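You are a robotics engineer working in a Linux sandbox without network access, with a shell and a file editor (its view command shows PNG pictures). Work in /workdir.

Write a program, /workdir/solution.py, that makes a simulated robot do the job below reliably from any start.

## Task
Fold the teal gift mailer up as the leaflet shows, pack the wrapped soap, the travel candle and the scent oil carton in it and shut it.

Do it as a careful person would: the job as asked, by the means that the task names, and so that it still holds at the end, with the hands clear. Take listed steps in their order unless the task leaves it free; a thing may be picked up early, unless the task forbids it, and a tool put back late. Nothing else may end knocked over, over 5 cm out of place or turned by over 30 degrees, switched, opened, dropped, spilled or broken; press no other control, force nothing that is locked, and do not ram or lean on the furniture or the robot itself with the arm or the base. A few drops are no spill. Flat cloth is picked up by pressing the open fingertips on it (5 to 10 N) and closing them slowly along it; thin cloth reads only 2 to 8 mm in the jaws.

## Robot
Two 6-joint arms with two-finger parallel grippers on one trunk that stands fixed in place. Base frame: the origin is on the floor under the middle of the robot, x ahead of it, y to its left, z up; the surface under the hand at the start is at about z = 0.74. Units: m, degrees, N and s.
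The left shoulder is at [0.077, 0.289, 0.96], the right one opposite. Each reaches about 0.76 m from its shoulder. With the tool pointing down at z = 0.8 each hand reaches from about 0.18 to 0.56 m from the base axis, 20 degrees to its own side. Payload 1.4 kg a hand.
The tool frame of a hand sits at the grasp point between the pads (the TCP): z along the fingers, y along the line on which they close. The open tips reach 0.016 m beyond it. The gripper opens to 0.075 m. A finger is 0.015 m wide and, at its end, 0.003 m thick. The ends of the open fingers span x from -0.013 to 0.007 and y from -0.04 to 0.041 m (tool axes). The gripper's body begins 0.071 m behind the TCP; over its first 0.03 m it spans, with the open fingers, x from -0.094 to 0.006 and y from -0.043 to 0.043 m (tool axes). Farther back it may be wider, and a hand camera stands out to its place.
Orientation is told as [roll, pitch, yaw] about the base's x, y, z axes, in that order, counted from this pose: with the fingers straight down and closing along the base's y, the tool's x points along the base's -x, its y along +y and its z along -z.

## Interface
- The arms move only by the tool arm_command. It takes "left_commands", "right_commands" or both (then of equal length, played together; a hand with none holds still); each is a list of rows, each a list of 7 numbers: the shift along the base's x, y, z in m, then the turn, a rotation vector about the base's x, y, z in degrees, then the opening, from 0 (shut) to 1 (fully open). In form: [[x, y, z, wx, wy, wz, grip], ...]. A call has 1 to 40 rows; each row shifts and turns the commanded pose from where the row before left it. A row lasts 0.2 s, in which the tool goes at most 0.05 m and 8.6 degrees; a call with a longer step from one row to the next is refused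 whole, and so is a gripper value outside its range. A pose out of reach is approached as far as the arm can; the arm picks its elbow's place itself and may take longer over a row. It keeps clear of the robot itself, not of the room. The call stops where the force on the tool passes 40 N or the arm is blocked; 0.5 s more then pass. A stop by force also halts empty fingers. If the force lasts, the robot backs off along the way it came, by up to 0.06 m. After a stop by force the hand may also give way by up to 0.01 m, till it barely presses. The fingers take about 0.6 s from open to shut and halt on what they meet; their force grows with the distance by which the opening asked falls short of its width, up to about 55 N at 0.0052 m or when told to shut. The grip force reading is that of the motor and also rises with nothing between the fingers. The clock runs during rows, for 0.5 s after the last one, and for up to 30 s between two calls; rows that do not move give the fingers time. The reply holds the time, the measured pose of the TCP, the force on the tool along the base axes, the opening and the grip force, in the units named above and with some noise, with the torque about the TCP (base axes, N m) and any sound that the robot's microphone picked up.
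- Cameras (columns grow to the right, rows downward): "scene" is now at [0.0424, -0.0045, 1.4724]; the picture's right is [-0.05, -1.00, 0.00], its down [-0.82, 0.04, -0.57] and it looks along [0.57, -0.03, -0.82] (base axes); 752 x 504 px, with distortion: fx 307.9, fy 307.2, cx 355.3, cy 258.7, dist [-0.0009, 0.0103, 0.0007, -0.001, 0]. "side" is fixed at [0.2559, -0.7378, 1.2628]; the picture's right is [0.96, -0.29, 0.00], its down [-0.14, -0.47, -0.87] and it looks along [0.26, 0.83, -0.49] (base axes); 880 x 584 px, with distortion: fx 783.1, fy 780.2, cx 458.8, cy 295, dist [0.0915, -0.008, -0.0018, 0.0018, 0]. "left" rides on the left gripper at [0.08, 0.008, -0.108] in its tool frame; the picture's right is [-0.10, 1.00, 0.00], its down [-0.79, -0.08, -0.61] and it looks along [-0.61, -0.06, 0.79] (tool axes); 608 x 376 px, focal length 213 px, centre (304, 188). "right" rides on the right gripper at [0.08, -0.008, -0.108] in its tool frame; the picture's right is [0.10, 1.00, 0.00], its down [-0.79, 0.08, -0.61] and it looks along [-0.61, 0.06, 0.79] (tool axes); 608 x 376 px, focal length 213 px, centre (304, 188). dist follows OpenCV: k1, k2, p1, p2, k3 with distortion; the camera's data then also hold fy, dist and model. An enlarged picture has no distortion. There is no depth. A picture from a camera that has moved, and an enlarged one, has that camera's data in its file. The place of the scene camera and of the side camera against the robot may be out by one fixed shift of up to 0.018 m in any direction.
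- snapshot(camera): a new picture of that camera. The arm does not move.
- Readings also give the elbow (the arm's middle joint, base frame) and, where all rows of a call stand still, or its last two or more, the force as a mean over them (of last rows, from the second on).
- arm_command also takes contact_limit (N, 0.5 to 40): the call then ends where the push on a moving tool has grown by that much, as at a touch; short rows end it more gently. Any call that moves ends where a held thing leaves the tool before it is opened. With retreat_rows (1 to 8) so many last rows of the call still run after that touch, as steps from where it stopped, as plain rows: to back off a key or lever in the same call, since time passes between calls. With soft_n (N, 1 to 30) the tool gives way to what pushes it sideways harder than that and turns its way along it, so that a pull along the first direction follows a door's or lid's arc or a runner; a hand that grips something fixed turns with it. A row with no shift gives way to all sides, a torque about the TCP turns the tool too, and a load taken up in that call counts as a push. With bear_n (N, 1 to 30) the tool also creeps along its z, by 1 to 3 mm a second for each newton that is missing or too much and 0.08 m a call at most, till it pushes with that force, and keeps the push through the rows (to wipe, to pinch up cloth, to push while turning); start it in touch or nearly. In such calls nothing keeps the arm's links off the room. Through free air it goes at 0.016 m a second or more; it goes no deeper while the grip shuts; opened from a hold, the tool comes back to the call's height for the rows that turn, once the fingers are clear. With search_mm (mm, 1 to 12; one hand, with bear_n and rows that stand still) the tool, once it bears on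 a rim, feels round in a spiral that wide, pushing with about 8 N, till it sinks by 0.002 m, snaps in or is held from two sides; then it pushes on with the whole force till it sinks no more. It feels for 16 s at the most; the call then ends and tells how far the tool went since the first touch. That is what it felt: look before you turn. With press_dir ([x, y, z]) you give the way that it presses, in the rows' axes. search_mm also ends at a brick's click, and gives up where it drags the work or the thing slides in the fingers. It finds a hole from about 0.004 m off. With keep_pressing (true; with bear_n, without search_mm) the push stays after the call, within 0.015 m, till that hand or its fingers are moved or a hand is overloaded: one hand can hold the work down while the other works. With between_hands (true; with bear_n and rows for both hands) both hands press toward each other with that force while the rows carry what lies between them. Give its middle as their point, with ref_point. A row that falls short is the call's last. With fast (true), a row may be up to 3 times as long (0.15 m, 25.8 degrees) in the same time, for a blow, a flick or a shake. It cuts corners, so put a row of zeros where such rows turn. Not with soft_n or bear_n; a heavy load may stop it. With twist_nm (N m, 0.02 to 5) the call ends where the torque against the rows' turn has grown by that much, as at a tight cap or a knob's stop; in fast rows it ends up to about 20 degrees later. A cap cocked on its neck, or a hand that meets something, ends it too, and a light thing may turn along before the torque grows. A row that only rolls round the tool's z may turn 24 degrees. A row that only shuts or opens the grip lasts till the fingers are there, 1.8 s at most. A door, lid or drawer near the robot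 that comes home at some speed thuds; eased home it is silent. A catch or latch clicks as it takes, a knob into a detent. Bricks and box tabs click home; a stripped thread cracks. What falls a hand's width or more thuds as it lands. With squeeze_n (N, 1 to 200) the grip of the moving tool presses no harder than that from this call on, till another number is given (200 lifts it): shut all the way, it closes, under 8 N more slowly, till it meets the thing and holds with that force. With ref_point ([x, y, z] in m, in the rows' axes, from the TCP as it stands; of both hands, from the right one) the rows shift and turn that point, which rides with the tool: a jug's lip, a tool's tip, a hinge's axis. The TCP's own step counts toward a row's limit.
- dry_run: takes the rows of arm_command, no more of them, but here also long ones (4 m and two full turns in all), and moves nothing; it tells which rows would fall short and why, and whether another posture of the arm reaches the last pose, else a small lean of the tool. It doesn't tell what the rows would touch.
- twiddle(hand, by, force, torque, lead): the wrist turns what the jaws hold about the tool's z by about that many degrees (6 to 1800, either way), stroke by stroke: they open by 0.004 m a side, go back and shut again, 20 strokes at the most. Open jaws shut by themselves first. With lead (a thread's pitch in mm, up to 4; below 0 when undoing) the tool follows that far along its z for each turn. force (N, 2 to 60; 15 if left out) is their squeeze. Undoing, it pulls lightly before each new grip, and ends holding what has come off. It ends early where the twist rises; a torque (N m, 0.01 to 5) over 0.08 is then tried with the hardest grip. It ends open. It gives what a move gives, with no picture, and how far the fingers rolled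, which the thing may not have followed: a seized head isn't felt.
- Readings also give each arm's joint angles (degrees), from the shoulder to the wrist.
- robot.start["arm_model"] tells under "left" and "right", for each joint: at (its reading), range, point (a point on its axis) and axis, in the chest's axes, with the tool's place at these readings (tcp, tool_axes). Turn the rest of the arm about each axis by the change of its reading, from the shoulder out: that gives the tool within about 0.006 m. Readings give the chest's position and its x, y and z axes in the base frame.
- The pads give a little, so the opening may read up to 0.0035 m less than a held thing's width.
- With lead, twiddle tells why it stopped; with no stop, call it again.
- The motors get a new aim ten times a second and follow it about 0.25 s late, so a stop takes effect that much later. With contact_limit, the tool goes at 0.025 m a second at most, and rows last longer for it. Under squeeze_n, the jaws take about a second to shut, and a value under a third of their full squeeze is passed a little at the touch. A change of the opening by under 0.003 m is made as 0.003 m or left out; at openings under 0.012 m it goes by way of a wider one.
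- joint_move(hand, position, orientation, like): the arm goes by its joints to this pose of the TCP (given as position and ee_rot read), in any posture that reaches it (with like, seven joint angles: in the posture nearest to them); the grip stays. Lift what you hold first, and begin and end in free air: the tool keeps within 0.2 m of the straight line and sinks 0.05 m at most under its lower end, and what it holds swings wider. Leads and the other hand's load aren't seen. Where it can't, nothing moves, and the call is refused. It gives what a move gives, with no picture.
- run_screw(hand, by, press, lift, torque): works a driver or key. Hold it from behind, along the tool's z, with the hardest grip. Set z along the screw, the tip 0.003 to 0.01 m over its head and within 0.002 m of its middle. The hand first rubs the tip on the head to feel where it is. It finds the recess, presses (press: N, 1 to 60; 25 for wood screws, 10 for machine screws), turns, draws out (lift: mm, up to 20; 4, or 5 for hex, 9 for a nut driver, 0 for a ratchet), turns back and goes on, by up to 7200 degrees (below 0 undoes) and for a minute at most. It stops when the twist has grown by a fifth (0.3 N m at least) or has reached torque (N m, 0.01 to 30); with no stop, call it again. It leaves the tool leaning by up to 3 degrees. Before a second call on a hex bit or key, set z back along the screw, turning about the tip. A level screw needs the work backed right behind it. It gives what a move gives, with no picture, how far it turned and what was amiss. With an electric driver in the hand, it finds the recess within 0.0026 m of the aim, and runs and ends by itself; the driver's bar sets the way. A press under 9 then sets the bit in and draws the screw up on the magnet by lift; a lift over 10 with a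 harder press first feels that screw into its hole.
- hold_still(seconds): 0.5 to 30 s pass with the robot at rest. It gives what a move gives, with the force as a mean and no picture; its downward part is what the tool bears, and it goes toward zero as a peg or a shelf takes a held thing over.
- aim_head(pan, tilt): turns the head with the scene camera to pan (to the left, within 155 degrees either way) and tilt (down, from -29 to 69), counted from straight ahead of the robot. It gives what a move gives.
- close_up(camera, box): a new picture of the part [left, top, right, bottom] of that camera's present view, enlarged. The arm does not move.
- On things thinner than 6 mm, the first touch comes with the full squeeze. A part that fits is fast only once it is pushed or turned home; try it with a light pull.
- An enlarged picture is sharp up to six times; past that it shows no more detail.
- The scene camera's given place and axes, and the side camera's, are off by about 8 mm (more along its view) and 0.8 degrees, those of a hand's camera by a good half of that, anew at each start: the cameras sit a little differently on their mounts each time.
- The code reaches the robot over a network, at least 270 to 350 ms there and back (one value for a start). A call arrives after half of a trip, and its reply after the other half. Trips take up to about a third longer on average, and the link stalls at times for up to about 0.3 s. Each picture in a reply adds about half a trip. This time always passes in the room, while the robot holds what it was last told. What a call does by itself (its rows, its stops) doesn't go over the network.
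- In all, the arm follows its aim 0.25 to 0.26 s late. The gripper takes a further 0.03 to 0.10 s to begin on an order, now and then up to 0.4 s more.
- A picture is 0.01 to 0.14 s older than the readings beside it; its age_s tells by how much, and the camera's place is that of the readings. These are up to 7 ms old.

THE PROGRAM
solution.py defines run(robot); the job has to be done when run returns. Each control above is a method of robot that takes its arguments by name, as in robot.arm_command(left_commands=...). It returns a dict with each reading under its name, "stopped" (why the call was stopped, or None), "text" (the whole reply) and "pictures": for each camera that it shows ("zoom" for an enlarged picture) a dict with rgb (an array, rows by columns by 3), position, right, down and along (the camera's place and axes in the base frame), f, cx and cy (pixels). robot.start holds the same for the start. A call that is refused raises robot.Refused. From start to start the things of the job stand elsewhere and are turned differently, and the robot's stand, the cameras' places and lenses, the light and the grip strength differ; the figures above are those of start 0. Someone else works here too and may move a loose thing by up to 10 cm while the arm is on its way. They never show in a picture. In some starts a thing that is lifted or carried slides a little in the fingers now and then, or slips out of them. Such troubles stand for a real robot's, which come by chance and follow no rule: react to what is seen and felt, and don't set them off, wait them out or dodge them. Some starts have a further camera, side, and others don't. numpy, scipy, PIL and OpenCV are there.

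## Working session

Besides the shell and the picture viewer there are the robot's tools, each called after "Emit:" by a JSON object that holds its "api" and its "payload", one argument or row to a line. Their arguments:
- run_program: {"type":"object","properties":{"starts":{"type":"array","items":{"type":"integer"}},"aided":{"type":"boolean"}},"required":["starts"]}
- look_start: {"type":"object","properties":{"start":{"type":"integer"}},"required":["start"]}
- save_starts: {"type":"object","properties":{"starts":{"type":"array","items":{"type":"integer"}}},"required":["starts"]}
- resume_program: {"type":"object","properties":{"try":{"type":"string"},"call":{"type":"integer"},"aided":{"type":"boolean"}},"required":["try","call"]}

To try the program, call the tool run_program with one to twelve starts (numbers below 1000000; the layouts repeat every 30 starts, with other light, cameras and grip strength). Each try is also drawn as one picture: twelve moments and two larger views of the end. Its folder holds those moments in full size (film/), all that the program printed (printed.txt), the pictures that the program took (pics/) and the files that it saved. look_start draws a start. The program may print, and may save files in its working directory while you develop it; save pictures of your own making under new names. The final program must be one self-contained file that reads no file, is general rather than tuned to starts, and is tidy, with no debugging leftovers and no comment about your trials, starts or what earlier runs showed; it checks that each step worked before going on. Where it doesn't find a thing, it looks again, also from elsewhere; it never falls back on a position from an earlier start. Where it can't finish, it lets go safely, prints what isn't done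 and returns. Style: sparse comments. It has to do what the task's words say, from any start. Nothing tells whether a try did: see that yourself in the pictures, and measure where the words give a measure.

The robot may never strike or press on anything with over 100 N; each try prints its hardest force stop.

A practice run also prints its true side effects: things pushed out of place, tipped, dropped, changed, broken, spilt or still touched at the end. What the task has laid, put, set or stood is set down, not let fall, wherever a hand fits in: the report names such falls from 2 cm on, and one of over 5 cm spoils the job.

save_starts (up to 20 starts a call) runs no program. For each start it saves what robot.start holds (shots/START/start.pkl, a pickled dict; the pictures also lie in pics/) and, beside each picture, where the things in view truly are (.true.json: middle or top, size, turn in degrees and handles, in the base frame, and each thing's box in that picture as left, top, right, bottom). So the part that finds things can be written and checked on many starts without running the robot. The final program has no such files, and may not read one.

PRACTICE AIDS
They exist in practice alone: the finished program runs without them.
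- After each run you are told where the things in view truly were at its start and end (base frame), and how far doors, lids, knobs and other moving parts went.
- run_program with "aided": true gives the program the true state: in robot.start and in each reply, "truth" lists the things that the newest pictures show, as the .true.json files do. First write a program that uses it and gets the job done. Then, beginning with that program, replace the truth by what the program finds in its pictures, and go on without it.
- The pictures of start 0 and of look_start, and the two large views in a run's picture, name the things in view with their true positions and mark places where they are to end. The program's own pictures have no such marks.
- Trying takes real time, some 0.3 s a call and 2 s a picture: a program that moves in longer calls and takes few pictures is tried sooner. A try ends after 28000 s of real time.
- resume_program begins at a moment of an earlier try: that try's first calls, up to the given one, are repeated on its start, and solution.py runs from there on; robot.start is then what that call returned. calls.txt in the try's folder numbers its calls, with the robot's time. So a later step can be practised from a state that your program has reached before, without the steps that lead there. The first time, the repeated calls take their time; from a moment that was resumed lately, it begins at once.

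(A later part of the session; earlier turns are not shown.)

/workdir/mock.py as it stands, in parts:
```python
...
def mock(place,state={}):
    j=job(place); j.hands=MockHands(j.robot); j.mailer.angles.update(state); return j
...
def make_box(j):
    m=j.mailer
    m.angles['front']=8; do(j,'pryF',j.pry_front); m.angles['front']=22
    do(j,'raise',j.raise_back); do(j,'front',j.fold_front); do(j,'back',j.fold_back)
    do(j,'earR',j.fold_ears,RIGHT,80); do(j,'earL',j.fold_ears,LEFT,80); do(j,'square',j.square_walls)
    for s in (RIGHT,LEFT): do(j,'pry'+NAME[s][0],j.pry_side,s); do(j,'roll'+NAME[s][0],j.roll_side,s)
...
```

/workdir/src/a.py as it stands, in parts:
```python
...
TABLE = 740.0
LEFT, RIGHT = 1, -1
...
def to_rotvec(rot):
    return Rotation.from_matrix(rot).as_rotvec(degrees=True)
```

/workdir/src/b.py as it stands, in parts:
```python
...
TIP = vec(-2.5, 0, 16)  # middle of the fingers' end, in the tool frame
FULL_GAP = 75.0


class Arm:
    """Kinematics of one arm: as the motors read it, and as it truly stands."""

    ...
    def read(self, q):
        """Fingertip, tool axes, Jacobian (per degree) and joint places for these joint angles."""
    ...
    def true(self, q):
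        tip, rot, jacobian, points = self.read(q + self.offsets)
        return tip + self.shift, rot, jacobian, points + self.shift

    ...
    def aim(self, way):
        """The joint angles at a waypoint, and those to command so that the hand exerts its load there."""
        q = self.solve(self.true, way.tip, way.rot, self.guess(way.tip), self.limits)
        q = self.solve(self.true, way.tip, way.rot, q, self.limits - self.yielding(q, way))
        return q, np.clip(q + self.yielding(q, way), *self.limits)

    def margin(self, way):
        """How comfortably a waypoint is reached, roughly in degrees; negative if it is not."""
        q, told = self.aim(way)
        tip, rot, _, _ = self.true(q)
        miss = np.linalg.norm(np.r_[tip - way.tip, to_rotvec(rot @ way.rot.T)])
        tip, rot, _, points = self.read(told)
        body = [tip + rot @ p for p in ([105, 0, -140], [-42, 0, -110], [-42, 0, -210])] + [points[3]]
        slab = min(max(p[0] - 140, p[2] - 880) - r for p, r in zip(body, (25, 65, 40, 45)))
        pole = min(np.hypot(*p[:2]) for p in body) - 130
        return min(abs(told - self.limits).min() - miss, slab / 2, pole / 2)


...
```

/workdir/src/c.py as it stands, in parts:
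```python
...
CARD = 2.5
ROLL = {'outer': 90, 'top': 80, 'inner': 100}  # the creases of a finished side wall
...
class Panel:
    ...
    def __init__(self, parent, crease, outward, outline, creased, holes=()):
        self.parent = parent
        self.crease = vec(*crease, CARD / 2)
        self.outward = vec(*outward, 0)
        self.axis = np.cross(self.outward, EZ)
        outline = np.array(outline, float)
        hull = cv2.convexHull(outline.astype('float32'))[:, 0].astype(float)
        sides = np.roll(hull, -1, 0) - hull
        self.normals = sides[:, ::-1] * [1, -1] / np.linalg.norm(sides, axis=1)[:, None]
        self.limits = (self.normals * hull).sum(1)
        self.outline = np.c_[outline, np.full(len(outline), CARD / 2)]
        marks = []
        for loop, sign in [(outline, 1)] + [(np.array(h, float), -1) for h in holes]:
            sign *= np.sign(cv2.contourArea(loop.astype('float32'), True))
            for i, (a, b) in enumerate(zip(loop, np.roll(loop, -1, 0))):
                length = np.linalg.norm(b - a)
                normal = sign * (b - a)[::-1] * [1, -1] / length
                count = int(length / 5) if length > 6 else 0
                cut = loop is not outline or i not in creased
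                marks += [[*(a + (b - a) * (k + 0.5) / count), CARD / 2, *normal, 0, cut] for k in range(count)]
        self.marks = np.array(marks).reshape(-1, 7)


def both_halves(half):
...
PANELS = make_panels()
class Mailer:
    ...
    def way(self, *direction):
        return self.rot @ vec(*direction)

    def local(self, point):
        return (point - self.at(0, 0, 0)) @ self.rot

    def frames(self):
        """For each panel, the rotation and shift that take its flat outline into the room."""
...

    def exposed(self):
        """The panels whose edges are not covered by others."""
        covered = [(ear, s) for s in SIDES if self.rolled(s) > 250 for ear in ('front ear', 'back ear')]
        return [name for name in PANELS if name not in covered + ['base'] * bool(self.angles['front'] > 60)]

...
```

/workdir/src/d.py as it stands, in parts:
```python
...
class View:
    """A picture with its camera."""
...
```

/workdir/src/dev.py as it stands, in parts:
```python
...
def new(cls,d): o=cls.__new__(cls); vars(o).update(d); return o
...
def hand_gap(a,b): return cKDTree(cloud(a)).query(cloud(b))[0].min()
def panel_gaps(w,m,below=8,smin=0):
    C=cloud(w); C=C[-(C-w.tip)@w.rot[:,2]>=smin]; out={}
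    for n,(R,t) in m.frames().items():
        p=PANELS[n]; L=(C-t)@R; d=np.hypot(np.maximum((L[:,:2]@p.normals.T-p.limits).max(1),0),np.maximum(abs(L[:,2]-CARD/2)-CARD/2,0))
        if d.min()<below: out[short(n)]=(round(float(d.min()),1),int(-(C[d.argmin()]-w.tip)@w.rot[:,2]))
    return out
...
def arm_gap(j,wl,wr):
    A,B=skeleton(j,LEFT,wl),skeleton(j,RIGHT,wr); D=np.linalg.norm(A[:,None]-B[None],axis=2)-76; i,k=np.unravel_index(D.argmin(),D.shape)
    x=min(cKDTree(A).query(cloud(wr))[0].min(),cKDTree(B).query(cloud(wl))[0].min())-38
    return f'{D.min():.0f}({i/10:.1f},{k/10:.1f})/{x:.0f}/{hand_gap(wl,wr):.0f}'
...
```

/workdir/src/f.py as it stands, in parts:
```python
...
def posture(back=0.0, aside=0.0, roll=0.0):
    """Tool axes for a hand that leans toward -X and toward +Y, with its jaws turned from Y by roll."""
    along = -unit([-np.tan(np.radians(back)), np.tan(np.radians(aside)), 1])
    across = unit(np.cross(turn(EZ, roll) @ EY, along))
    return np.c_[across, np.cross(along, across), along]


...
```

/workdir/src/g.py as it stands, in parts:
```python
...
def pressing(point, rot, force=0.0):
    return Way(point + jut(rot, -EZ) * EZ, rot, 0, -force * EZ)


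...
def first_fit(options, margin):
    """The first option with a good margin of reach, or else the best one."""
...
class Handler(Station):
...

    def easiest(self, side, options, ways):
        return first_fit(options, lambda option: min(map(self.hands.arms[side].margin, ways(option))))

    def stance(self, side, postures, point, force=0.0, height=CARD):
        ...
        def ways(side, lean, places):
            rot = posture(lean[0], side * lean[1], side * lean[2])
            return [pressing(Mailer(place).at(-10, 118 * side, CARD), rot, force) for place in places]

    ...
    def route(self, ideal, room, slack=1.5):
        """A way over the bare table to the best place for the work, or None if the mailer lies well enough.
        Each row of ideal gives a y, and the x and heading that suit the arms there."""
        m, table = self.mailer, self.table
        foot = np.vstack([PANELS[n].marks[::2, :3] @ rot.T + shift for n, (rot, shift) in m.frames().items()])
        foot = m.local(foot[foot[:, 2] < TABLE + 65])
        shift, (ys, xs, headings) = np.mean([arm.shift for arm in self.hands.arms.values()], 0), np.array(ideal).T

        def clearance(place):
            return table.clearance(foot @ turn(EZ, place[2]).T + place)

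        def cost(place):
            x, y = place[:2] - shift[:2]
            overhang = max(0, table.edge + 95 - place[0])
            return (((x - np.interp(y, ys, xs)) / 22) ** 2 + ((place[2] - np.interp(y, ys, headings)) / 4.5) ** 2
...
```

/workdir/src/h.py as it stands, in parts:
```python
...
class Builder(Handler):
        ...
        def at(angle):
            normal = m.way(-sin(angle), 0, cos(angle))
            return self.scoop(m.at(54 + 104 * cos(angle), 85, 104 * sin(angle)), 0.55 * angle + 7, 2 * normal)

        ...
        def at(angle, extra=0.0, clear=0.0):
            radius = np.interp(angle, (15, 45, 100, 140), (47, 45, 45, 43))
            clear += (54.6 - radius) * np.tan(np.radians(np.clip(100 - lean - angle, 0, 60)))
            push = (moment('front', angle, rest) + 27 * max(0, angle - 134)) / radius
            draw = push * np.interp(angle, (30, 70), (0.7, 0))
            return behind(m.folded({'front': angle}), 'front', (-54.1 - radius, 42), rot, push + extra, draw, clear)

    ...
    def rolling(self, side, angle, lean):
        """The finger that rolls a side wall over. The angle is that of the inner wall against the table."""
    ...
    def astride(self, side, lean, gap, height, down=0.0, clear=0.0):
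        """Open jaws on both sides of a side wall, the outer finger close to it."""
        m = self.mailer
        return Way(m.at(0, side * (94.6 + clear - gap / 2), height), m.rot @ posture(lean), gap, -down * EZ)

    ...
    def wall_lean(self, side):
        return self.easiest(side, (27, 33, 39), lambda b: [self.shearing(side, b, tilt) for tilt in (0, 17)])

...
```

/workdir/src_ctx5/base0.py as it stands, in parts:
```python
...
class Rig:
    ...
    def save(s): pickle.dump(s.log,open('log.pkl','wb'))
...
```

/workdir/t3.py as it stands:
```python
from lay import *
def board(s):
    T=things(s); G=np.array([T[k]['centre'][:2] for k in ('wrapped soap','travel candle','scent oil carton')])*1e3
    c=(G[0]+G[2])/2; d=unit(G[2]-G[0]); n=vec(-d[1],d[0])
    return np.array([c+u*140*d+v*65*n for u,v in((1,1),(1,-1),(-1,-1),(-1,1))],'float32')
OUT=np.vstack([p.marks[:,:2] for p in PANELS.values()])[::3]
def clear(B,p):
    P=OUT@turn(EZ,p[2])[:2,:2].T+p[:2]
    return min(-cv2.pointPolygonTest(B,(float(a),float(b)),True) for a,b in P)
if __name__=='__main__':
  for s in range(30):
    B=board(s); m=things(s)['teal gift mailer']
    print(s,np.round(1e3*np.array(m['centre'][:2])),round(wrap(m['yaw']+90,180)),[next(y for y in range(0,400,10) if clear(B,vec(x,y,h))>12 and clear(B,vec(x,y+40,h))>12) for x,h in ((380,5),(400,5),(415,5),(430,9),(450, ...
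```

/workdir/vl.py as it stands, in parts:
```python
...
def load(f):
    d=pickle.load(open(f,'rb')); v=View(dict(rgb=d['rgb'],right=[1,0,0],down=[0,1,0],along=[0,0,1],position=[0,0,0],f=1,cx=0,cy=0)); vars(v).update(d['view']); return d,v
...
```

```bash
cd /workdir && awk '/== packwrappeds1/,0' runs/062_start20/printed.txt | cut -c1-200 | head -40; sed -n 328,340p runs/062_start20/calls.txt | cut -c1-220; ls runs/062_start20/pics | tail -20; ls runs/062_start20 runs/062_start20/film
```

```text
== packwrappeds1 call 328 t=798
  gripped 49.7 9.4 [-0.5  1.1  2.4]
   confirm 10206.6
  set 48.3 [ 151.4 -205.7   20.1] r:[ 152. -205.   21.] F[ 0.  -0.2 -1.6] | back=91 lid=2 |  
   HALTED the mailer has moved
  look 344 [437.8  70.2  -0.3] 0.08/17 lid=36 Lwi=6 Rwi=6 | off [87.8 18.2 46.7] Lto 80!=84 Lin 100!=96 Rto 80!=83 Rwi 6!=1
  look 346 [356.2  75.4 -48. ] 0.32/90 lid=-3 tuck=9 Lwi=1 Rwi=-2 | off [ 6.2 23.4 -1. ] Lto 80!=84 Lin 100!=96 Lwi 1!=7 Rto 80!=83
  look 348 [356.2  75.4 -48.1] 0.32/92  | off [ 6.2 23.4 -1.1] Lto 80!=84 Lin 100!=96 Lwi 1!=7 Rto 80!=83
  look 350 [356.2  75.4 -48. ] 0.32/91  | off [ 6.2 23.4 -1. ] Lto 80!=84 Lin 100!=96 Lwi 1!=7 Rto 80!=83
Not done: the mailer is not packed, not shut (the mailer is not to be seen).
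== end call 353 t=845
END front=89 back=91 Lfrea=90 Lbaea=90 Lou=90 Lto=84 Lin=96 Lwi=7 Rfrea=90 Rbaea=90 Rou=90 Rto=83 Rin=97
328 798.9 s close_up
329 803.9 s arm_command
330 804.2 s close_up
331 804.9 s snapshot
332 805.4 s snapshot
333 807.8 s arm_command
334 812.1 s arm_command
335 815.4 s arm_command
336 815.7 s close_up
337 819.7 s arm_command
338 823.3 s arm_command
339 825.0 s arm_command
340 826.9 s arm_command
381_right.json
381_right.png
385_zoom.json
385_zoom.png
394_zoom.json
394_zoom.png
395_scene.json
395_scene.png
396_zoom.json
396_zoom.png
397_scene.json
397_scene.png
398_zoom.json
398_zoom.png
399_scene.json
399_scene.png
400_zoom.json
400_zoom.png
401_scene.json
401_scene.png
runs/062_start20:
calls.txt
ck_end.pkl
ck_fold_back1.pkl
ck_fold_back2.pkl
ck_fold_ears-1.pkl
ck_fold_ears1.pkl
ck_fold_ears2.pkl
ck_fold_front1.pkl
ck_packscentoil1.pkl
ck_packscentoil2.pkl
ck_packtravelca1.pkl
ck_packwrappeds1.pkl
ck_pry_front1.pkl
ck_pry_front2.pkl
ck_pry_side-1.pkl
ck_pry_side1.pkl
ck_pry_side2.pkl
ck_raise_back1.pkl
ck_roll_side-1.pkl
ck_roll_side1.pkl
ck_slide1.pkl
ck_slide2.pkl
ck_square_walls1.pkl
film
film.png
goods_290.pkl
goods_305.pkl
goods_314.pkl
goods_328.pkl
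hand_293.pkl
hand_308.pkl
hand_317.pkl
hand_331.pkl
look_033.pkl
look_042.pkl
look_050.pkl
look_058.pkl
look_073.pkl
look_092.pkl
look_110.pkl
look_128.pkl
look_147.pkl
look_160.pkl
look_168.pkl
look_197.pkl
look_218.pkl
look_231.pkl
look_239.pkl
look_248.pkl
look_256.pkl
look_280.pkl
look_289.pkl
look_304.pkl
look_313.pkl
look_327.pkl
look_344.pkl
look_346.pkl
look_348.pkl
look_350.pkl
pics
printed.txt
solution.py

runs/062_start20/film:
00_0s.png
01_33s.png
02_74s.png
03_112s.png
04_168s.png
05_241s.png
06_342s.png
07_482s.png
08_665s.png
09_782s.png
10_838s.png
11_845s.png
```

```bash
cd /workdir && ls runs/062_start20/pics | tail -30 | head -12; cat mont.py; python3 - <<'E'
from PIL import Image
import glob
fs=sorted(glob.glob('runs/062_start20/pics/*.png'))
print(fs[-18:])
sel=[f for f in fs if any(k in f for k in ('376_','377_','378_','379_','380_','381_','385_'))]
print(sel)
ims=[Image.open(f).convert('RGB').resize((608,400)) for f in sel[-4:]]
M=Image.new('RGB',(1216,800))
for i,im in enumerate(ims): M.paste(im,((i%2)*608,(i//2)*400))
M.save('pics/m.png')
E
```

```text
370_zoom.json
370_zoom.png
376_zoom.json
376_zoom.png
377_zoom.json
377_zoom.png
379_zoom.json
379_zoom.png
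380_right.json
380_right.png
381_right.json
381_right.png
import sys,glob
from PIL import Image,ImageDraw
import numpy as np
def mont(files,out,cols=2,w=None,gamma=1.0):
    ims=[Image.open(f).convert('RGB') for f in files]
    w=w or ims[0].width; h=int(ims[0].height*w/ims[0].width)
    W=Image.new('RGB',(w*cols,h*((len(ims)+cols-1)//cols)))
    for i,(m,f) in enumerate(zip(ims,files)):
        m.thumbnail((w,h),Image.LANCZOS) if m.width>w else None
        if m.width<w*0.95 and m.height<h*0.95:
            k=min(w/m.width,h/m.height); m=m.resize((int(m.width*k),int(m.height*k)),Image.LANCZOS)
        m=Image.fromarray((255*(np.array(m)/255)**gamma).astype('uint8'))
        ImageDraw.Draw(m).text((3,3),f.split('/')[-1][:-4],fill='yellow')
        W.paste(m,((i%cols)*w,(i//cols)*h))
    W.save(out)
if __name__=='__main__':
    run=sorted(glob.glob(f'runs/{sys.argv[1]}*'))[-1]
    fs=[]
    for p in sys.argv[4:]: fs+=sorted(glob.glob(f'{run}/pics/{p}*.png'))
    mont(fs,'pics/m.png',int(sys.argv[2]),int(sys.argv[3]),0.7)
    print(len(fs))
['runs/062_start20/pics/362_zoom.png', 'runs/062_start20/pics/364_zoom.png', 'runs/062_start20/pics/365_right.png', 'runs/062_start20/pics/370_zoom.png', 'runs/062_start20/pics/376_zoom.png', 'runs/062_start20/pics/377_zoom.png', 'runs/062_start20/pics/379_zoom.png', 'runs/062_start20/pics/380_right.png', 'runs/062_start20/pics/381_right.png', 'runs/062_start20/pics/385_zoom.png', 'runs/062_start20/pics/394_zoom.png', 'runs/062_start20/pics/395_scene.png', 'runs/062_start20/pics/396_zoom.png', 'runs/062_start20/pics/397_scene.png', 'runs/062_start20/pics/398_zoom.png', 'runs/062_start20/pics/399_scene.png', 'runs/062_start20/pics/400_zoom.png', 'runs/062_start20/pics/401_scene.png']
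['runs/062_start20/pics/376_zoom.png', 'runs/062_start20/pics/377_zoom.png', 'runs/062_start20/pics/379_zoom.png', 'runs/062_start20/pics/380_right.png', 'runs/062_start20/pics/381_right.png', 'runs/062_start20/pics/385_zoom.png']
```

View /workdir/pics/m.png

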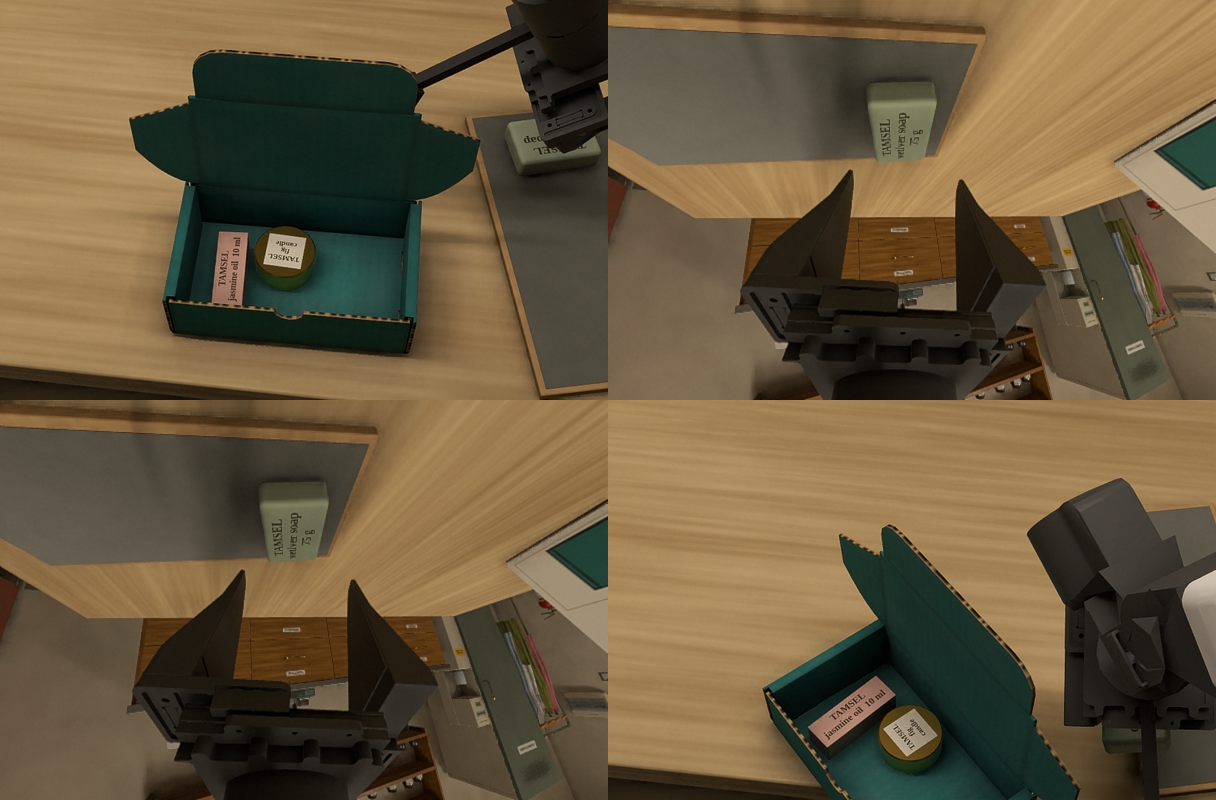

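```bash
cd /workdir && awk '/== roll_side-1/,/== slide2/' runs/062_start14/printed.txt | cut -c1-170 | head -24; echo; awk '/== pry_side-1/,/== roll_side-3/' runs/062_start6/printed.txt | cut -c1-170 | head -40; for s in 0 2 6 10 14 20; do awk '/== pry_side/{f=1} f&&/look/{print; f=0}' runs/062_start$s/printed.txt | cut -c1-150; done
```

```text
== roll_side-1 call 162 t=405
   confirm 4651.3
   HALTED the mailer has moved
  look 168 [411.9 236.5   9.2] 0.72/244 back=78 lid=2 Lwi=8 | off [13.9 18.5 -0.8] Lin 4!=0
== square_walls2 call 168 t=417
  look 181 [409.6 236.2   9.9] 0.70/237 back=83 lid=6 Lwi=13 | off [14.6 18.2 -0.1] back 83!=87 lid 6!=2 Lfrea -23!=-27
== roll_side-2 call 181 t=458
   confirm 1793.7
   HALTED the mailer has moved
  look 187 [409.6 236.2   9.9] 0.72/241 back=80 Lin=5 Rto=-7 Rin=18 | off [14.6 18.2 -0.1] back 80!=84 lid 5!=1 Lin 5!=0
== roll_side-3 call 187 t=469
  rolled r:[ -2. -86.  53.] F[-0.  -0.8 -3.1] | back=84 Rbaea=90 Rou=90 Rto=78 Rin=40 | [398. 220.  11.] 
  bent r:[ -2. -78.  45.] F[ 0.4 -1.  -1.7] | Rfrea=89 Rou=87 Rto=87 Rin=39 | [398. 220.  11.] 
  down 1.0 31.9 r:[  1. -78.  32.] F[ 1.7  0.8 -4. ] | front=84 Rfrea=92 Rbaea=91 Rou=90 Rto=90 Rin=54 | [398. 220.  11.] 
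  down 3.8 31.9 r:[ -1. -78.  19.] F[-0.1 -0.4 -2.9] | Rfrea=90 Rbaea=90 Rou=89 Rto=91 Rin=64 | [398. 220.  11.] 
  ! 203 arm_command stopped in row 7 (right hand): the held thing left the tool; the commanded pose is now the measured one []
  pinched 8.6 r:[ -3. -90.  12.] F[-0.5 -0.5  1.2] | front=83 Rou=90 Rto=72 Rin=108 | [398. 220.  11.] 
  tilt 0 8.6 r:[ -8. -90.  13.] F[  0.7  -0.3 -16.9] |  | [395. 217.  11.] 
  ! 210 arm_command None ['heard: click, click']
  tilt 9 12.1 r:[ -8. -89.  14.] F[ -0.8  -6.1 -13. ] | Rto=81 Rin=100 | [396. 217.  12.] 
  look 214 [410.4 238.2  11.3] 0.66/190 front=87 back=85 Lto=-3 Rou=90 Rto=80 Rin=100 | off [14.4 17.2 -0.7] lid 4!=1 Lto -3!=1 Lin 6!=0
== slide2 call 214 t=528

== pry_side-1 call 142 t=361
  pinched 58.4 r:[ -13. -178.   -3.] F[ -1.4  -3.  -24.9] | front=83 back=86 Rfrea=86 Rbaea=88 |  
  rocked 54.4 r:[  -6. -172.   22.] F[ -0.8  -2.4 -19.7] | Rto=4 Rin=30 |  
  look 150 [391.9 276.3  18. ] 0.87/293 Rin=5 | off [-10.1  18.3   0. ] Lin 7!=0
== roll_side-1 call 150 t=389
  rolled r:[ -20. -103.   24.] F[-0.2 -0.1  0.7] | Rfrea=89 Rto=-2 Rin=8 | [402. 258.  18.] 
  bent r:[ -9. -93.  27.] F[-0.4 -0.   0.8] |  | [402. 258.  18.] 
  down 1.0 32.8 r:[ -3. -82.  12.] F[-0.2 -0.   0.7] |  | [402. 258.  18.] 
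  pinched 2.3 r:[ -5. -91.   8.] F[-1.1 -0.7  1.9] | Rfrea=91 | [402. 258.  18.] 
   HALTED the side wall is not in the jaws
  look 171 [392.2 276.2  18. ] 0.86/291  | off [-9.8 18.2 -0. ] lid 5!=1 Lin 7!=0
== square_walls2 call 171 t=434
  look 184 [392.1 276.7  18.2] 0.85/288 Rto=8 Rin=3 | off [-9.9 17.7  0.2] Lin 8!=0
== roll_side-2 call 184 t=476
  rolled r:[ -9. -93.  39.] F[-0.3 -0.6 -1.2] | front=93 Rfrea=48 Rto=0 | [402. 259.  18.] 
  bent r:[ -3. -90.  35.] F[-0.4  0.  -0.3] | Rfrea=55 | [402. 259.  18.] 
  down 1.0 33.0 r:[  8. -80.  26.] F[-0.7  0.2 -0.9] | Rfrea=65 | [402. 259.  18.] 
  down 2.3 33.0 r:[  9. -78.  25.] F[-1.4 -0.1 -1.7] |  | [402. 259.  18.] 
  down 3.4 33.0 r:[  9. -79.  24.] F[-1.6 -0.2 -2.4] | Rfrea=60 | [402. 259.  18.] 
  pinched 2.1 r:[  5. -89.  18.] F[-1.5 -0.2  0.5] | front=88 Rfrea=51 Rbaea=89 | [402. 259.  18.] 
   HALTED the side wall is not in the jaws
  look 209 [392.  276.5  18.2] 0.83/279 front=77 Rto=5 | off [-10.   17.5   0.2] back 83!=86 lid 5!=1 Lin 6!=0 Rfrea 89!=71
== roll_side-3 call 209 t=526
  look 141 [420.  145.3   9.4] 0.76/252 Rin=9 | off [10.  20.3  0.4] Lto -3!=0 Lin 4!=-0
  look 221 [412.5  94.1   6.3] 0.81/242 Lto=8 Lwi=43 | off [11.5 20.1  1.3] Lto 8!=1 Lin 4!=8
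  look 150 [431.7 148.9   3.8] 0.74/248 Rto=0 Rin=12 | off [ 15.7 -12.1  -0.2] Lfrea -22!=-26 Lto -3!=0 Lin 5!=-0
  look 230 [399.   85.2   5.1] 0.43/120 tuck=7 Lfrea=66 Lbaea=102 Lou=-5 Lto=53 Lin=9 Lwi=69 | off [15.   2.2  0.1] lid 2!=-1 tuck 7!=-0 Lfrea 66!=86 
  look 150 [391.9 276.3  18. ] 0.87/293 Rin=5 | off [-10.1  18.3   0. ] Lin 7!=0
  look 170 [432.  126.5   2.5] 0.67/228 Rin=10 | off [ 9.  10.5  0.5] lid 4!=1 Lto 4!=0 Lin -3!=0
  look 240 [425.7 120.    0.7] 0.72/207 Lto=3 Lin=10 | off [ 9.7 10.   0.7] 
  look 162 [412.  236.5   9.2] 0.70/237 Rto=-3 Rin=14 | off [14.  18.5 -0.8] back 83!=86 lid 6!=1 Lin 4!=0
  look 265 [404.4 114.8   3.9] 0.74/212 Lwi=51 | off [13.4 17.8 -0.1] lid 2!=-1
  look 274 [398.6  97.3   0.9] 0.64/172 front=60 Lfrea=91 | off [13.6 17.3 -0.1] front 60!=89 lid 4!=-1 Lfrea 91!=87
  look 292 [423.7 129.6   2.6] 0.24/65 back=82 tuck=12 Lfrea=125 Lbaea=114 Lou=12 Lto=30 Lin=46 Lwi=104 | off [12.7 47.6 -0.4] lid 5!=-0 tuck 12!=-0 L
  look 311 [427.  117.3   6. ] 0.75/213 Lin=9 Lwi=63 | off [14.  17.3  0. ] back 85!=88 lid 3!=-1
  look 168 [437.1 121.1   4.2] 0.79/264 Rin=7 | off [16.1 13.1 -0.8] Lin 4!=-0 Lwi 7!=11
  look 239 [427.4 111.2   4.4] 0.86/249 lid=1 Lwi=6 | off [15.4 13.2 -0.6] Lin 5!=1
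  look 256 [435.5 118.5   6.6] 0.82/237 Lin=7 | off [16.5 12.5 -0.4] Lto 4!=0
```

```bash
cd /workdir && sed -n 160,168p runs/062_start14/calls.txt; ls runs/062_start14/pics/*.png | sed -n 40,60p | xargs -n1 basename | tr '\n' ' '
```

```text
160 401.4 s arm_command
161 405.1 s arm_command
162 405.5 s close_up
163 410.6 s arm_command
164 410.9 s close_up
165 412.3 s arm_command
166 414.7 s arm_command
167 416.8 s arm_command
168 417.1 s close_up
139_zoom.png 141_zoom.png 145_zoom.png 147_zoom.png 152_zoom.png 157_zoom.png 161_zoom.png 164_zoom.png 167_zoom.png 169_zoom.png 174_zoom.png 176_zoom.png 180_zoom.png 189_zoom.png 191_zoom.png 198_zoom.png 200_zoom.png 204_zoom.png 207_zoom.png 210_zoom.png 219_zoom.png 
```

```bash
cd /workdir && python3 - <<'E'
from PIL import Image
import numpy as np, json, cv2, importlib.util
from off import *
import off
ims=[]
for n in ('189','191'):
    f=f'runs/062_start14/pics/{n}_zoom'
    p=json.load(open(f+'.json')); p['rgb']=np.array(Image.open(f+'.png').convert('RGB'))
    v=View(p); ims.append(np.hstack([p['rgb'],np.dstack([v.teal*255]*3).astype('uint8')]))
    print(p['rgb'][v.teal].mean(0))
Image.fromarray(np.vstack(ims)).resize((1100,736)).save('pics/m.png')
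E
```

```text
[31.1 62.  54.2]
[27.7 56.3 49. ]
```

View /workdir/pics/m.png

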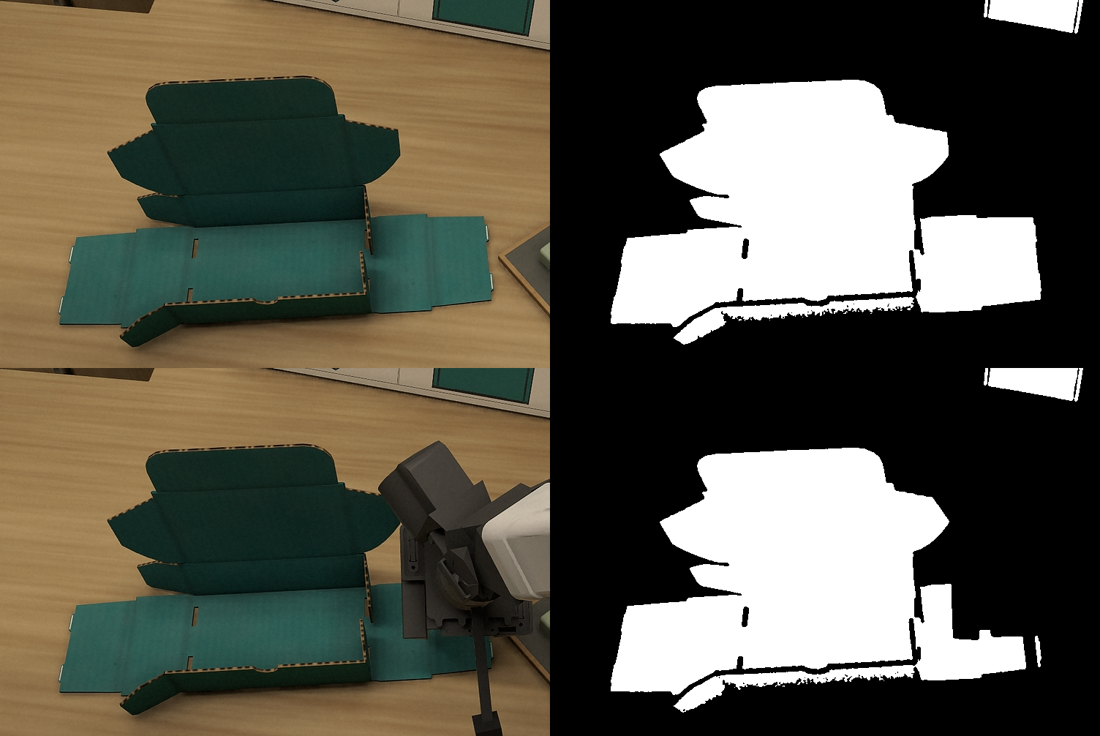

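```bash
cd /workdir && python3 - <<'E'
from PIL import Image
import numpy as np, json, cv2, importlib.util
from off import *
import off
ims=[]
for n in ('198','200'):
    f=f'runs/062_start14/pics/{n}_zoom'
    p=json.load(open(f+'.json')); p['rgb']=np.array(Image.open(f+'.png').convert('RGB'))
    v=View(p); ims.append(np.hstack([p['rgb'],np.dstack([v.teal*255]*3).astype('uint8')]))
    print(p['rgb'][v.teal].mean(0))
Image.fromarray(np.vstack(ims)).resize((900,600)).save('pics/m.png')
E
```

```text
[31.4 62.5 54.8]
[30.3 60.4 53.2]
```

View /workdir/pics/m.png

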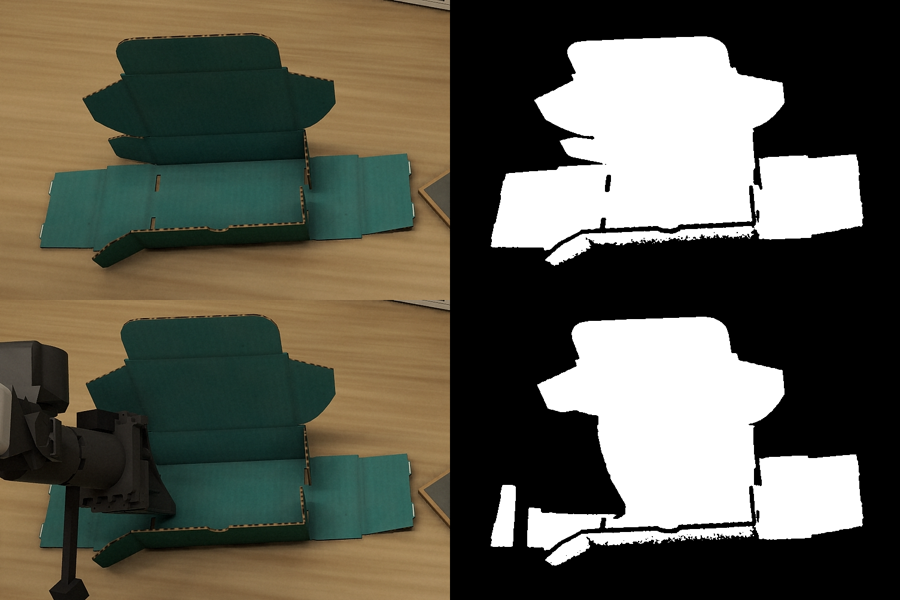

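```bash
cd /workdir && cat off.py | head -40; grep -l "taking\|route(" t*.py; cat t14.py; cat t9.py | head -30
```

```text
import glob
for f in sorted(glob.glob('/workdir/src/?.py'))+['/workdir/src/dev.py']: exec(open(f).read())
class R0: pass
def job(place=(403,180,7),start=0,cls=None):
    r=R0(); r.start=pickle.load(open(f'/workdir/shots/{start}/start.pkl','rb')); r.truth={}
    j=(cls or Job)(r); j.mailer=Mailer(place); return j
def low(w): return round(cloud(w)[-(cloud(w)-w.tip)@w.rot[:,2]>20][:,2].min()-TABLE)
PL=((406,188,8),(430,240,5),(400,280,5),(400,90,5))
def depth(w,m,name,sign=1):
    R,t=m.frames()[name]; p=PANELS[name]; L=(cloud(w)-t)@R; ins=(L[:,:2]@p.normals.T-p.limits).max(1)<0
    z=L[ins,2] if sign>0 else CARD-L[ins,2]
    z=z[z<40]
    return round(float(z.max())) if len(z) else -99
def review(j,side,fn,angles,state,name,places=PL,below=6):
    """fn(m,angle)->(mailer, Way)"""
    for a in angles:
        mg=[]
        for p in places:
            j.mailer=Mailer(p).folded(state); mm,w=fn(j.mailer,a); mg.append(round(j.hands.arms[side].margin(w)))
        g=panel_gaps(w,mm,below,12); g.pop(short(name),None)
        print(f'   {a}: {mg} low {low(w)} in {depth(w,mm,name)}',g)
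def search(j,sides,fn,angles,state,backs,asides,rolls,places=PL,top=4,ignore=()):
    """fn(m,side,angle,rot)->(mailer,name,Way)"""
    for a in angles:
        res=[]
        for b in backs:
            for s in asides:
                for r in rolls:
                    side=sides[0]; m=Mailer(places[0]).folded(state); mm,name,w=fn(m,side,a,m.rot@posture(b,side*s,side*r))
                    g=panel_gaps(w,mm,20,14); [g.pop(short(n),None) for n in (name,*ignore)]
                    cl=min([v[0] for v in g.values()]+[20,low(w)]); d=depth(w,mm,name)
                    if cl<1 or d>14: continue
                    mg=99
                    for side in sides:
                        for p in places:
                            if mg<0: break
                            m=Mailer(p).folded(state); w=fn(m,side,a,m.rot@posture(b,side*s,side*r))[2]; mg=min(mg,j.hands.arms[side].margin(w))
                    res.append((round(min(mg/1.5,cl,16-d)),(b,s,r),round(mg),round(cl),d))
        res.sort(key=lambda t:-t[0]); print(a,res[:top])
t6.py
from mock import *
import off,itertools
from multiprocessing import Pool
RW={'front':88,'back':88,**{(n,-1):a for n,a in ROLL.items()},('front ear',-1):90,('back ear',-1):90,('front ear',1):-28,('back ear',1):-14,('wing',1):8}
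def one(p):
    j=mock(p,RW); j.tabs[-1]=2; m=j.mailer
    do(j,'ears',j.fold_ears,LEFT)
    do(j,'pry',j.pry_side,LEFT)
    do(j,'roll',j.roll_side,LEFT)
    m.angles.update(BOX); j.hands.g=2.5
    for t,f,a in (('tuck',j.fold_tuck,()),('wR',j.fold_wing,(RIGHT,)),('wL',j.fold_wing,(LEFT,)),('in',j.tuck_in,()),('press',j.press_lid,())):
        do(j,t,f,*a)
    w=worst(j); return p,' '.join(f'{k}:{v[0]:.0f}{"LR"[v[1]<0]}' for k,v in w.items() if k!='park')
if __name__=='__main__':
    with Pool(4) as P:
        for r in P.imap(one,[(x,y,h) for y in(20,60,110,180,240) for x in(408,426) for h in(-4,4)]): print(*r)
from mock import *
off.say=print
for place in ((400,56,1),(420,120,2),(420,200,4)):
    j=mock(place,BOX); m=j.mailer
    for s in SIDES: do(j,'wing'+NAME[s][0],j.fold_wing,s)
    j.hands.g=2.5
    do(j,'tuck',j.fold_tuck); do(j,'close',j.tuck_in)
    print(place,{k:(round(v[0]),*v[1:]) for k,v in worst(j).items()})
    g={}
    for tag,k,w,o in j.hands.log:
        wl,wr=(w,o) if k==1 else (o,w)
        d=hand_gap(wl,wr)
        if d<g.get(tag,(999,))[0]: g[tag]=(round(d),arm_gap(j,wl,wr))
    print(g)
j=mock((400,56,1),BOX); j.steady_box(LEFT); w=j.hands.at[LEFT]
for st in ({},{('wing',1):85},{('wing',1):90,'lid':40,'tuck':110},{('wing',1):90,'lid':80,'tuck':95}): print(panel_gaps(w,j.mailer.folded(st),25,0))
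```

```bash
cd /workdir && cat t6.py | head -50; python3 - <<'E'
import json,glob
d=json.load(open(glob.glob('/workdir/shots/20/pics/*scene.true.json')[0]))
for t in (d if isinstance(d,list) else d['things']):
    if 'mailer ' not in t['name']: print({k:v for k,v in t.items() if k in('name','centre','size','yaw','foot_top_z')})
E
nproc
```

```text
from mock import *
from lay import things
from t3 import board
import time
for s in range(30):
    st=pickle.load(open(f'shots/{s}/start.pkl','rb')); v=View(st['pictures']['scene']); t=things(s)['teal gift mailer']
    p=(1e3*t['centre'][0],1e3*t['centre'][1],wrap(t['yaw']+90,180)); j=mock(p); j.table=Table(v,j.mailer)
    bare=1-filled([(board(s)[:,::-1]-MAP_CORNER[::-1])/CELL],(350,350)); j.table.room=CELL*cv2.distanceTransform(bare,cv2.DIST_L2,5)
    t=time.time(); r=j.route(FOLDING_PLACES,16); t=time.time()-t
    if r: do(j,'slide',j.slide_blank,r)
    make_box(j)
    print(s,np.round(p),j.table.edge,r and r[-1],r and len(r),' '.join(f'{k}{v[0]:.0f}' for k,v in sorted(worst(j).items(),key=lambda t:t[1][0]) if v[0]<0),round(t,1))
{'name': 'teal gift mailer', 'centre': [0.504, 0.196, 0.741], 'size': [0.186, 0.108, 0.003], 'yaw': -102.0, 'foot_top_z': [0.74, 0.743]}
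{'name': 'wrapped soap', 'centre': [0.586, -0.151, 0.759], 'size': [0.072, 0.048, 0.021], 'yaw': 107.0, 'foot_top_z': [0.749, 0.77]}
{'name': 'travel candle', 'centre': [0.498, -0.168, 0.761], 'size': [0.05, 0.05, 0.024], 'yaw': 104.0, 'foot_top_z': [0.749, 0.773]}
{'name': 'scent oil carton', 'centre': [0.417, -0.195, 0.761], 'size': [0.07, 0.024, 0.024], 'yaw': 99.0, 'foot_top_z': [0.749, 0.773]}
2
```

```bash
cd /workdir && cp -r src src_ctx9 && python3 - <<'E'
import re
def sub(f,a,b,n=1):
    s=open('src/'+f).read(); assert s.count(a)>=1,(f,a); open('src/'+f,'w').write(s.replace(a,b) if n==0 else s.replace(a,b,n))
sub('b.py',"FULL_GAP = 75.0\n","""FULL_GAP = 75.0
# Boxes round the gripper's body, the wrist, the camera's stalk and the camera, from the fingertip in tool axes.
BULK = np.array([[(-94, -43, -115), (10, 43, -72)], [(-80, -38, -270), (-4, 38, -115)],
                 [(9, -10, -140), (80, 10, -112)], [(74, -24, -160), (115, 24, -120)]])
""")
sub('b.py','''    def margin(self, way):
        """How comfortably a waypoint is reached, roughly in degrees; negative if it is not."""
        q, told = self.aim(way)
        tip, rot, _, _ = self.true(q)
        miss = np.linalg.norm(np.r_[tip - way.tip, to_rotvec(rot @ way.rot.T)])
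''','''    def margin(self, way, obstacles=np.zeros((1, 3))):
        """How comfortably a waypoint is reached, roughly in degrees; negative if it is not."""
        q, told = self.aim(way)
        tip, rot, _, _ = self.true(q)
        miss = np.linalg.norm(np.r_[tip - way.tip, to_rotvec(rot @ way.rot.T)])
        near = ((obstacles - tip) @ rot)[:, None]
        room = np.maximum(BULK[:, 0] - near, near - BULK[:, 1]).max(2).min()
''')
sub('b.py',"slab / 2, pole / 2)","slab / 2, pole / 2, room / 1.5)")
sub('c.py',"""        self.marks = np.array(marks).reshape(-1, 7)
""","""        self.marks = np.array(marks).reshape(-1, 7)
        self.spread = np.vstack([k * self.marks[::2, :3] + (1 - k) * self.outline.mean(0) for k in (1, 0.65, 0.3)])
""")
sub('c.py',"""    def exposed(self):""","""    def surface(self):
        return np.vstack([PANELS[name].spread @ rot.T + shift for name, (rot, shift) in self.frames().items()])

    def exposed(self):""")
sub('g.py',"""    def easiest(self, side, options, ways):
        return first_fit(options, lambda option: min(map(self.hands.arms[side].margin, ways(option))))
""",'''    def margin(self, side, ways):
        """The least margin of reach, and of room between the hand and the card, at these waypoints."""
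        card = self.mailer.surface()
        return min(self.hands.arms[side].margin(way, card) for way in ways)

    def easiest(self, side, options, ways):
        return first_fit(options, lambda option: self.margin(side, ways(option)))
''')
sub('g.py',"""        foot = np.vstack([PANELS[n].marks[::2, :3] @ rot.T + shift for n, (rot, shift) in m.frames().items()])
        foot = m.local(foot[foot[:, 2] < TABLE + 65])
""","""        foot = m.local(m.surface())
        foot = foot[foot[:, 2] < 65]
""")
E
cat > t15.py <<'E'
from mock import *
import off
log=[]
old=off.Handler.easiest
def spy(j,side,options,ways):
    options=list(options)
    a=first_fit(options,lambda o:min(map(j.hands.arms[side].margin,ways(o)))); b=old(j,side,options,ways)
    mb=j.margin(side,ways(b)); 
    if a is not b or mb<3: log.append(f'{j.hands.tag}:{a}/{j.margin(side,ways(a)):.0f}->{b}/{mb:.0f}')
    return b
off.Handler.easiest=spy
for p in ((413,90,5),(415,150,7),(408,200,11),(398,220,11),(397,240,14),(400,260,18),(388,280,18)):
    j=mock(p); log.clear(); make_box(j); print(p,*log)
E
python3 t15.py
```

```text
(413, 90, 5) front:(10, -45, 0)/2->(18, -45, 0)/7 rolll:(23, -15, 0)/2->(23, -15, 0)/2
(415, 150, 7) front:(10, -45, 0)/2->(18, -45, 0)/7 rolll:(23, -15, 0)/2->(23, -15, 0)/2
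(408, 200, 11) front:(10, -45, 0)/2->(18, -45, 0)/7 rolll:(23, -15, 0)/2->(23, -15, 0)/2
(398, 220, 11) front:(10, -45, 0)/2->(18, -45, 0)/7 rollr:(23, 28, 0)/3->(23, 15, 0)/4 rolll:(23, -15, 0)/2->(23, -15, 0)/2
(397, 240, 14) front:(10, -45, 0)/2->(18, -45, 0)/7 rollr:39/0->39/0 rollr:(23, 28, 0)/3->(23, 15, 0)/4 rolll:27/3->27/3 rolll:(23, -15, 0)/2->(23, -15, 0)/2
(400, 260, 18) rollr:39/0->39/0 rolll:(23, -15, 0)/2->(23, -15, 0)/2
(388, 280, 18) rollr:39/-3->39/-3 rollr:(23, 28, 0)/-1->(23, 28, 0)/-1 rolll:27/-2->27/-2 rolll:(23, -28, 0)/0->(23, -28, 0)/0
```

```bash
cd /workdir && cat > t16.py <<'E'
from mock import *
import off,itertools
S0={'front':86,'back':88,'lid':1,('wing',1):12,('wing',-1):3,('front ear',-1):90,('back ear',-1):90,('front ear',1):-28,('back ear',1):-14,('inner',-1):10}
S1={**S0,**{(n,-1):a for n,a in ROLL.items()},('front ear',1):90,('back ear',1):90,('inner',1):10}
for side,S,places in ((RIGHT,S0,((413,90,5),(408,200,11),(398,220,11),(400,260,18))),(LEFT,S1,((413,90,5),(420,120,3),(415,150,7)))):
    js=[mock(p,S) for p in places]; res=[]
    for j in js:
        lean=j.wall_lean(side); j.others=[j.rolling(side,a,lean) for a in (130,195)]+[j.astride(side,lean,32,21)]
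    for x,y,b,a,r in itertools.product((-10,-20),(58,66),(12,18,23,28),(12,20,28),(0,-25,-50,-75)):
        h=-side; j=js[0]; m=j.mailer; w=pressing(m.at(x,y*h,CARD),m.rot@posture(b,a*h,r*h),18)
        g=panel_gaps(w,m,20,0); g.pop('base',None); fin=min([v[0] for v in g.values()]+[20])
        if fin<6: continue
        hg=min(hand_gap(w,o) for o in j.others)
        if hg<20: continue
        mg=[round(j.margin(h,[pressing(j.mailer.at(x,y*h,CARD),j.mailer.rot@posture(b,a*h,r*h),18)])) for j in js]
        res.append((min(*mg,fin),(x,y,b,a,r),mg,fin,round(hg),w))
    res.sort(key=lambda t:-t[0]); j=js[0]
    for t in res[:7]: print(side,t[1:5],[arm_gap(j,*((t[5],o) if side<0 else (o,t[5]))) for o in j.others[1:]])
    m=j.mailer; w=pressing(m.at(-10,58*h,CARD),m.rot@posture(23,15*h,0),18); print('now',panel_gaps(w,m,20,0),[arm_gap(j,*((w,o) if side<0 else (o,w))) for o in j.others[1:]])
E
python3 t16.py
```

```text
-1 ((-10, 58, 12, 20, -75), [6, 6, 6, 6], 10.6, 24) ['37(3.9,3.0)/63/33', '12(3.9,3.0)/43/24']
-1 ((-10, 66, 12, 20, -75), [5, 5, 5, 5], 10.5, 32) ['45(3.9,3.0)/72/41', '21(3.9,3.0)/50/32']
-1 ((-10, 66, 12, 28, -75), [5, 5, 5, 5], 11.6, 48) ['73(3.9,3.0)/86/56', '50(3.9,3.0)/61/48']
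-1 ((-10, 58, 12, 28, -75), [4, 4, 4, 4], 9.7, 40) ['64(3.9,3.0)/79/48', '41(3.9,3.0)/54/40']
-1 ((-10, 58, 28, 12, 0), [4, 2, -2, -3], 8.6, 66) ['47(3.9,3.0)/77/78', '24(3.9,3.0)/64/66']
-1 ((-10, 66, 28, 12, 0), [4, 2, -3, -4], 7.0, 74) ['55(3.9,3.0)/86/86', '33(3.9,3.0)/69/74']
now {'base': (1.1, 2), 'front': (14.2, 60), 'lid': (7.9, 69), 'Lfrea': (16.8, 64), 'Lwi': (0.1, 81)} ['57(3.9,3.0)/87/84', '34(3.9,3.0)/71/71']
now {'base': (1.1, 2), 'front': (14.2, 60), 'lid': (7.9, 69), 'Rfrea': (0.0, 55), 'Rbaea': (12.1, 39), 'Rou': (0.0, 59), 'Rto': (0.0, 49), 'Rin': (0.0, 49), 'Rwi': (3.4, 81)} ['57(3.9,3.0)/69/83', '38(3.9,3.0)/70/71']
```

```bash
cd /workdir && sed -i 's/itertools.product((-10,-20),(58,66),(12,18,23,28),(12,20,28),(0,-25,-50,-75))/itertools.product((-10,-17,-24),(40,50,62),(0,6,12,18,23),(12,20,28,35),(0,-75,-90))/; s/if fin<6/if fin<4/' t16.py && python3 t16.py
```

```text
-1 ((-10, 62, 0, 12, -90), [10, 10, 10, 10], 19.4, 22) ['18(1.0,3.0)/37/34', '1(3.9,3.0)/21/22']
-1 ((-17, 62, 0, 12, -90), [10, 10, 10, 10], 18.6, 22) ['22(1.0,3.0)/36/33', '-3(3.9,3.0)/22/22']
-1 ((-24, 62, 0, 12, -90), [10, 10, 10, 10], 12.2, 22) ['25(3.9,3.0)/36/33', '-5(3.9,3.0)/24/22']
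-1 ((-10, 62, 0, 20, -90), [9, 9, 9, 9], 16.2, 36) ['44(1.0,3.0)/67/46', '25(3.9,3.0)/50/36']
-1 ((-17, 62, 0, 20, -90), [9, 9, 9, 9], 17.7, 36) ['47(1.0,3.0)/66/45', '23(3.9,3.0)/50/36']
-1 ((-24, 62, 0, 20, -75), [9, 9, 9, 9], 11.0, 30) ['46(1.0,3.0)/67/38', '25(3.9,3.0)/46/30']
-1 ((-24, 62, 0, 20, -90), [9, 9, 9, 9], 12.0, 36) ['47(3.9,3.0)/65/45', '20(3.9,3.0)/50/36']
now {'base': (1.1, 2), 'front': (14.2, 60), 'lid': (7.9, 69), 'Lfrea': (16.8, 64), 'Lwi': (0.1, 81)} ['57(3.9,3.0)/87/84', '34(3.9,3.0)/71/71']
1 ((-10, 50, 0, 20, -90), [6, 6, 6], 6.2, 24) ['49(3.9,3.0)/41/33', '28(3.9,3.1)/38/24']
1 ((-17, 50, 0, 20, -90), [6, 6, 6], 6.2, 24) ['45(3.9,3.0)/39/33', '23(3.9,3.0)/38/24']
1 ((-24, 50, 0, 20, -90), [6, 6, 6], 6.2, 24) ['41(3.9,3.0)/37/33', '18(3.9,3.0)/37/24']
1 ((-10, 50, 6, 20, -90), [5, 5, 5], 5.9, 24) ['36(3.9,3.0)/36/33', '14(3.9,3.0)/38/24']
1 ((-17, 50, 6, 20, -90), [5, 5, 5], 5.9, 23) ['33(3.9,3.0)/34/32', '10(3.9,3.0)/38/23']
1 ((-24, 50, 6, 20, -90), [5, 5, 5], 5.7, 23) ['30(3.9,3.0)/34/33', '6(3.9,3.0)/37/23']
1 ((-10, 40, 0, 28, -90), [4, 4, 4], 6.4, 28) ['62(3.9,3.0)/59/37', '42(3.9,3.0)/40/28']
now {'base': (1.1, 2), 'front': (14.2, 60), 'lid': (7.9, 69), 'Rfrea': (0.0, 55), 'Rbaea': (12.1, 39), 'Rou': (0.0, 59), 'Rto': (0.0, 49), 'Rin': (0.0, 49), 'Rwi': (3.4, 81)} ['57(3.9,3.0)/69/83', '38(3.9,3.0)/70/71']
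```

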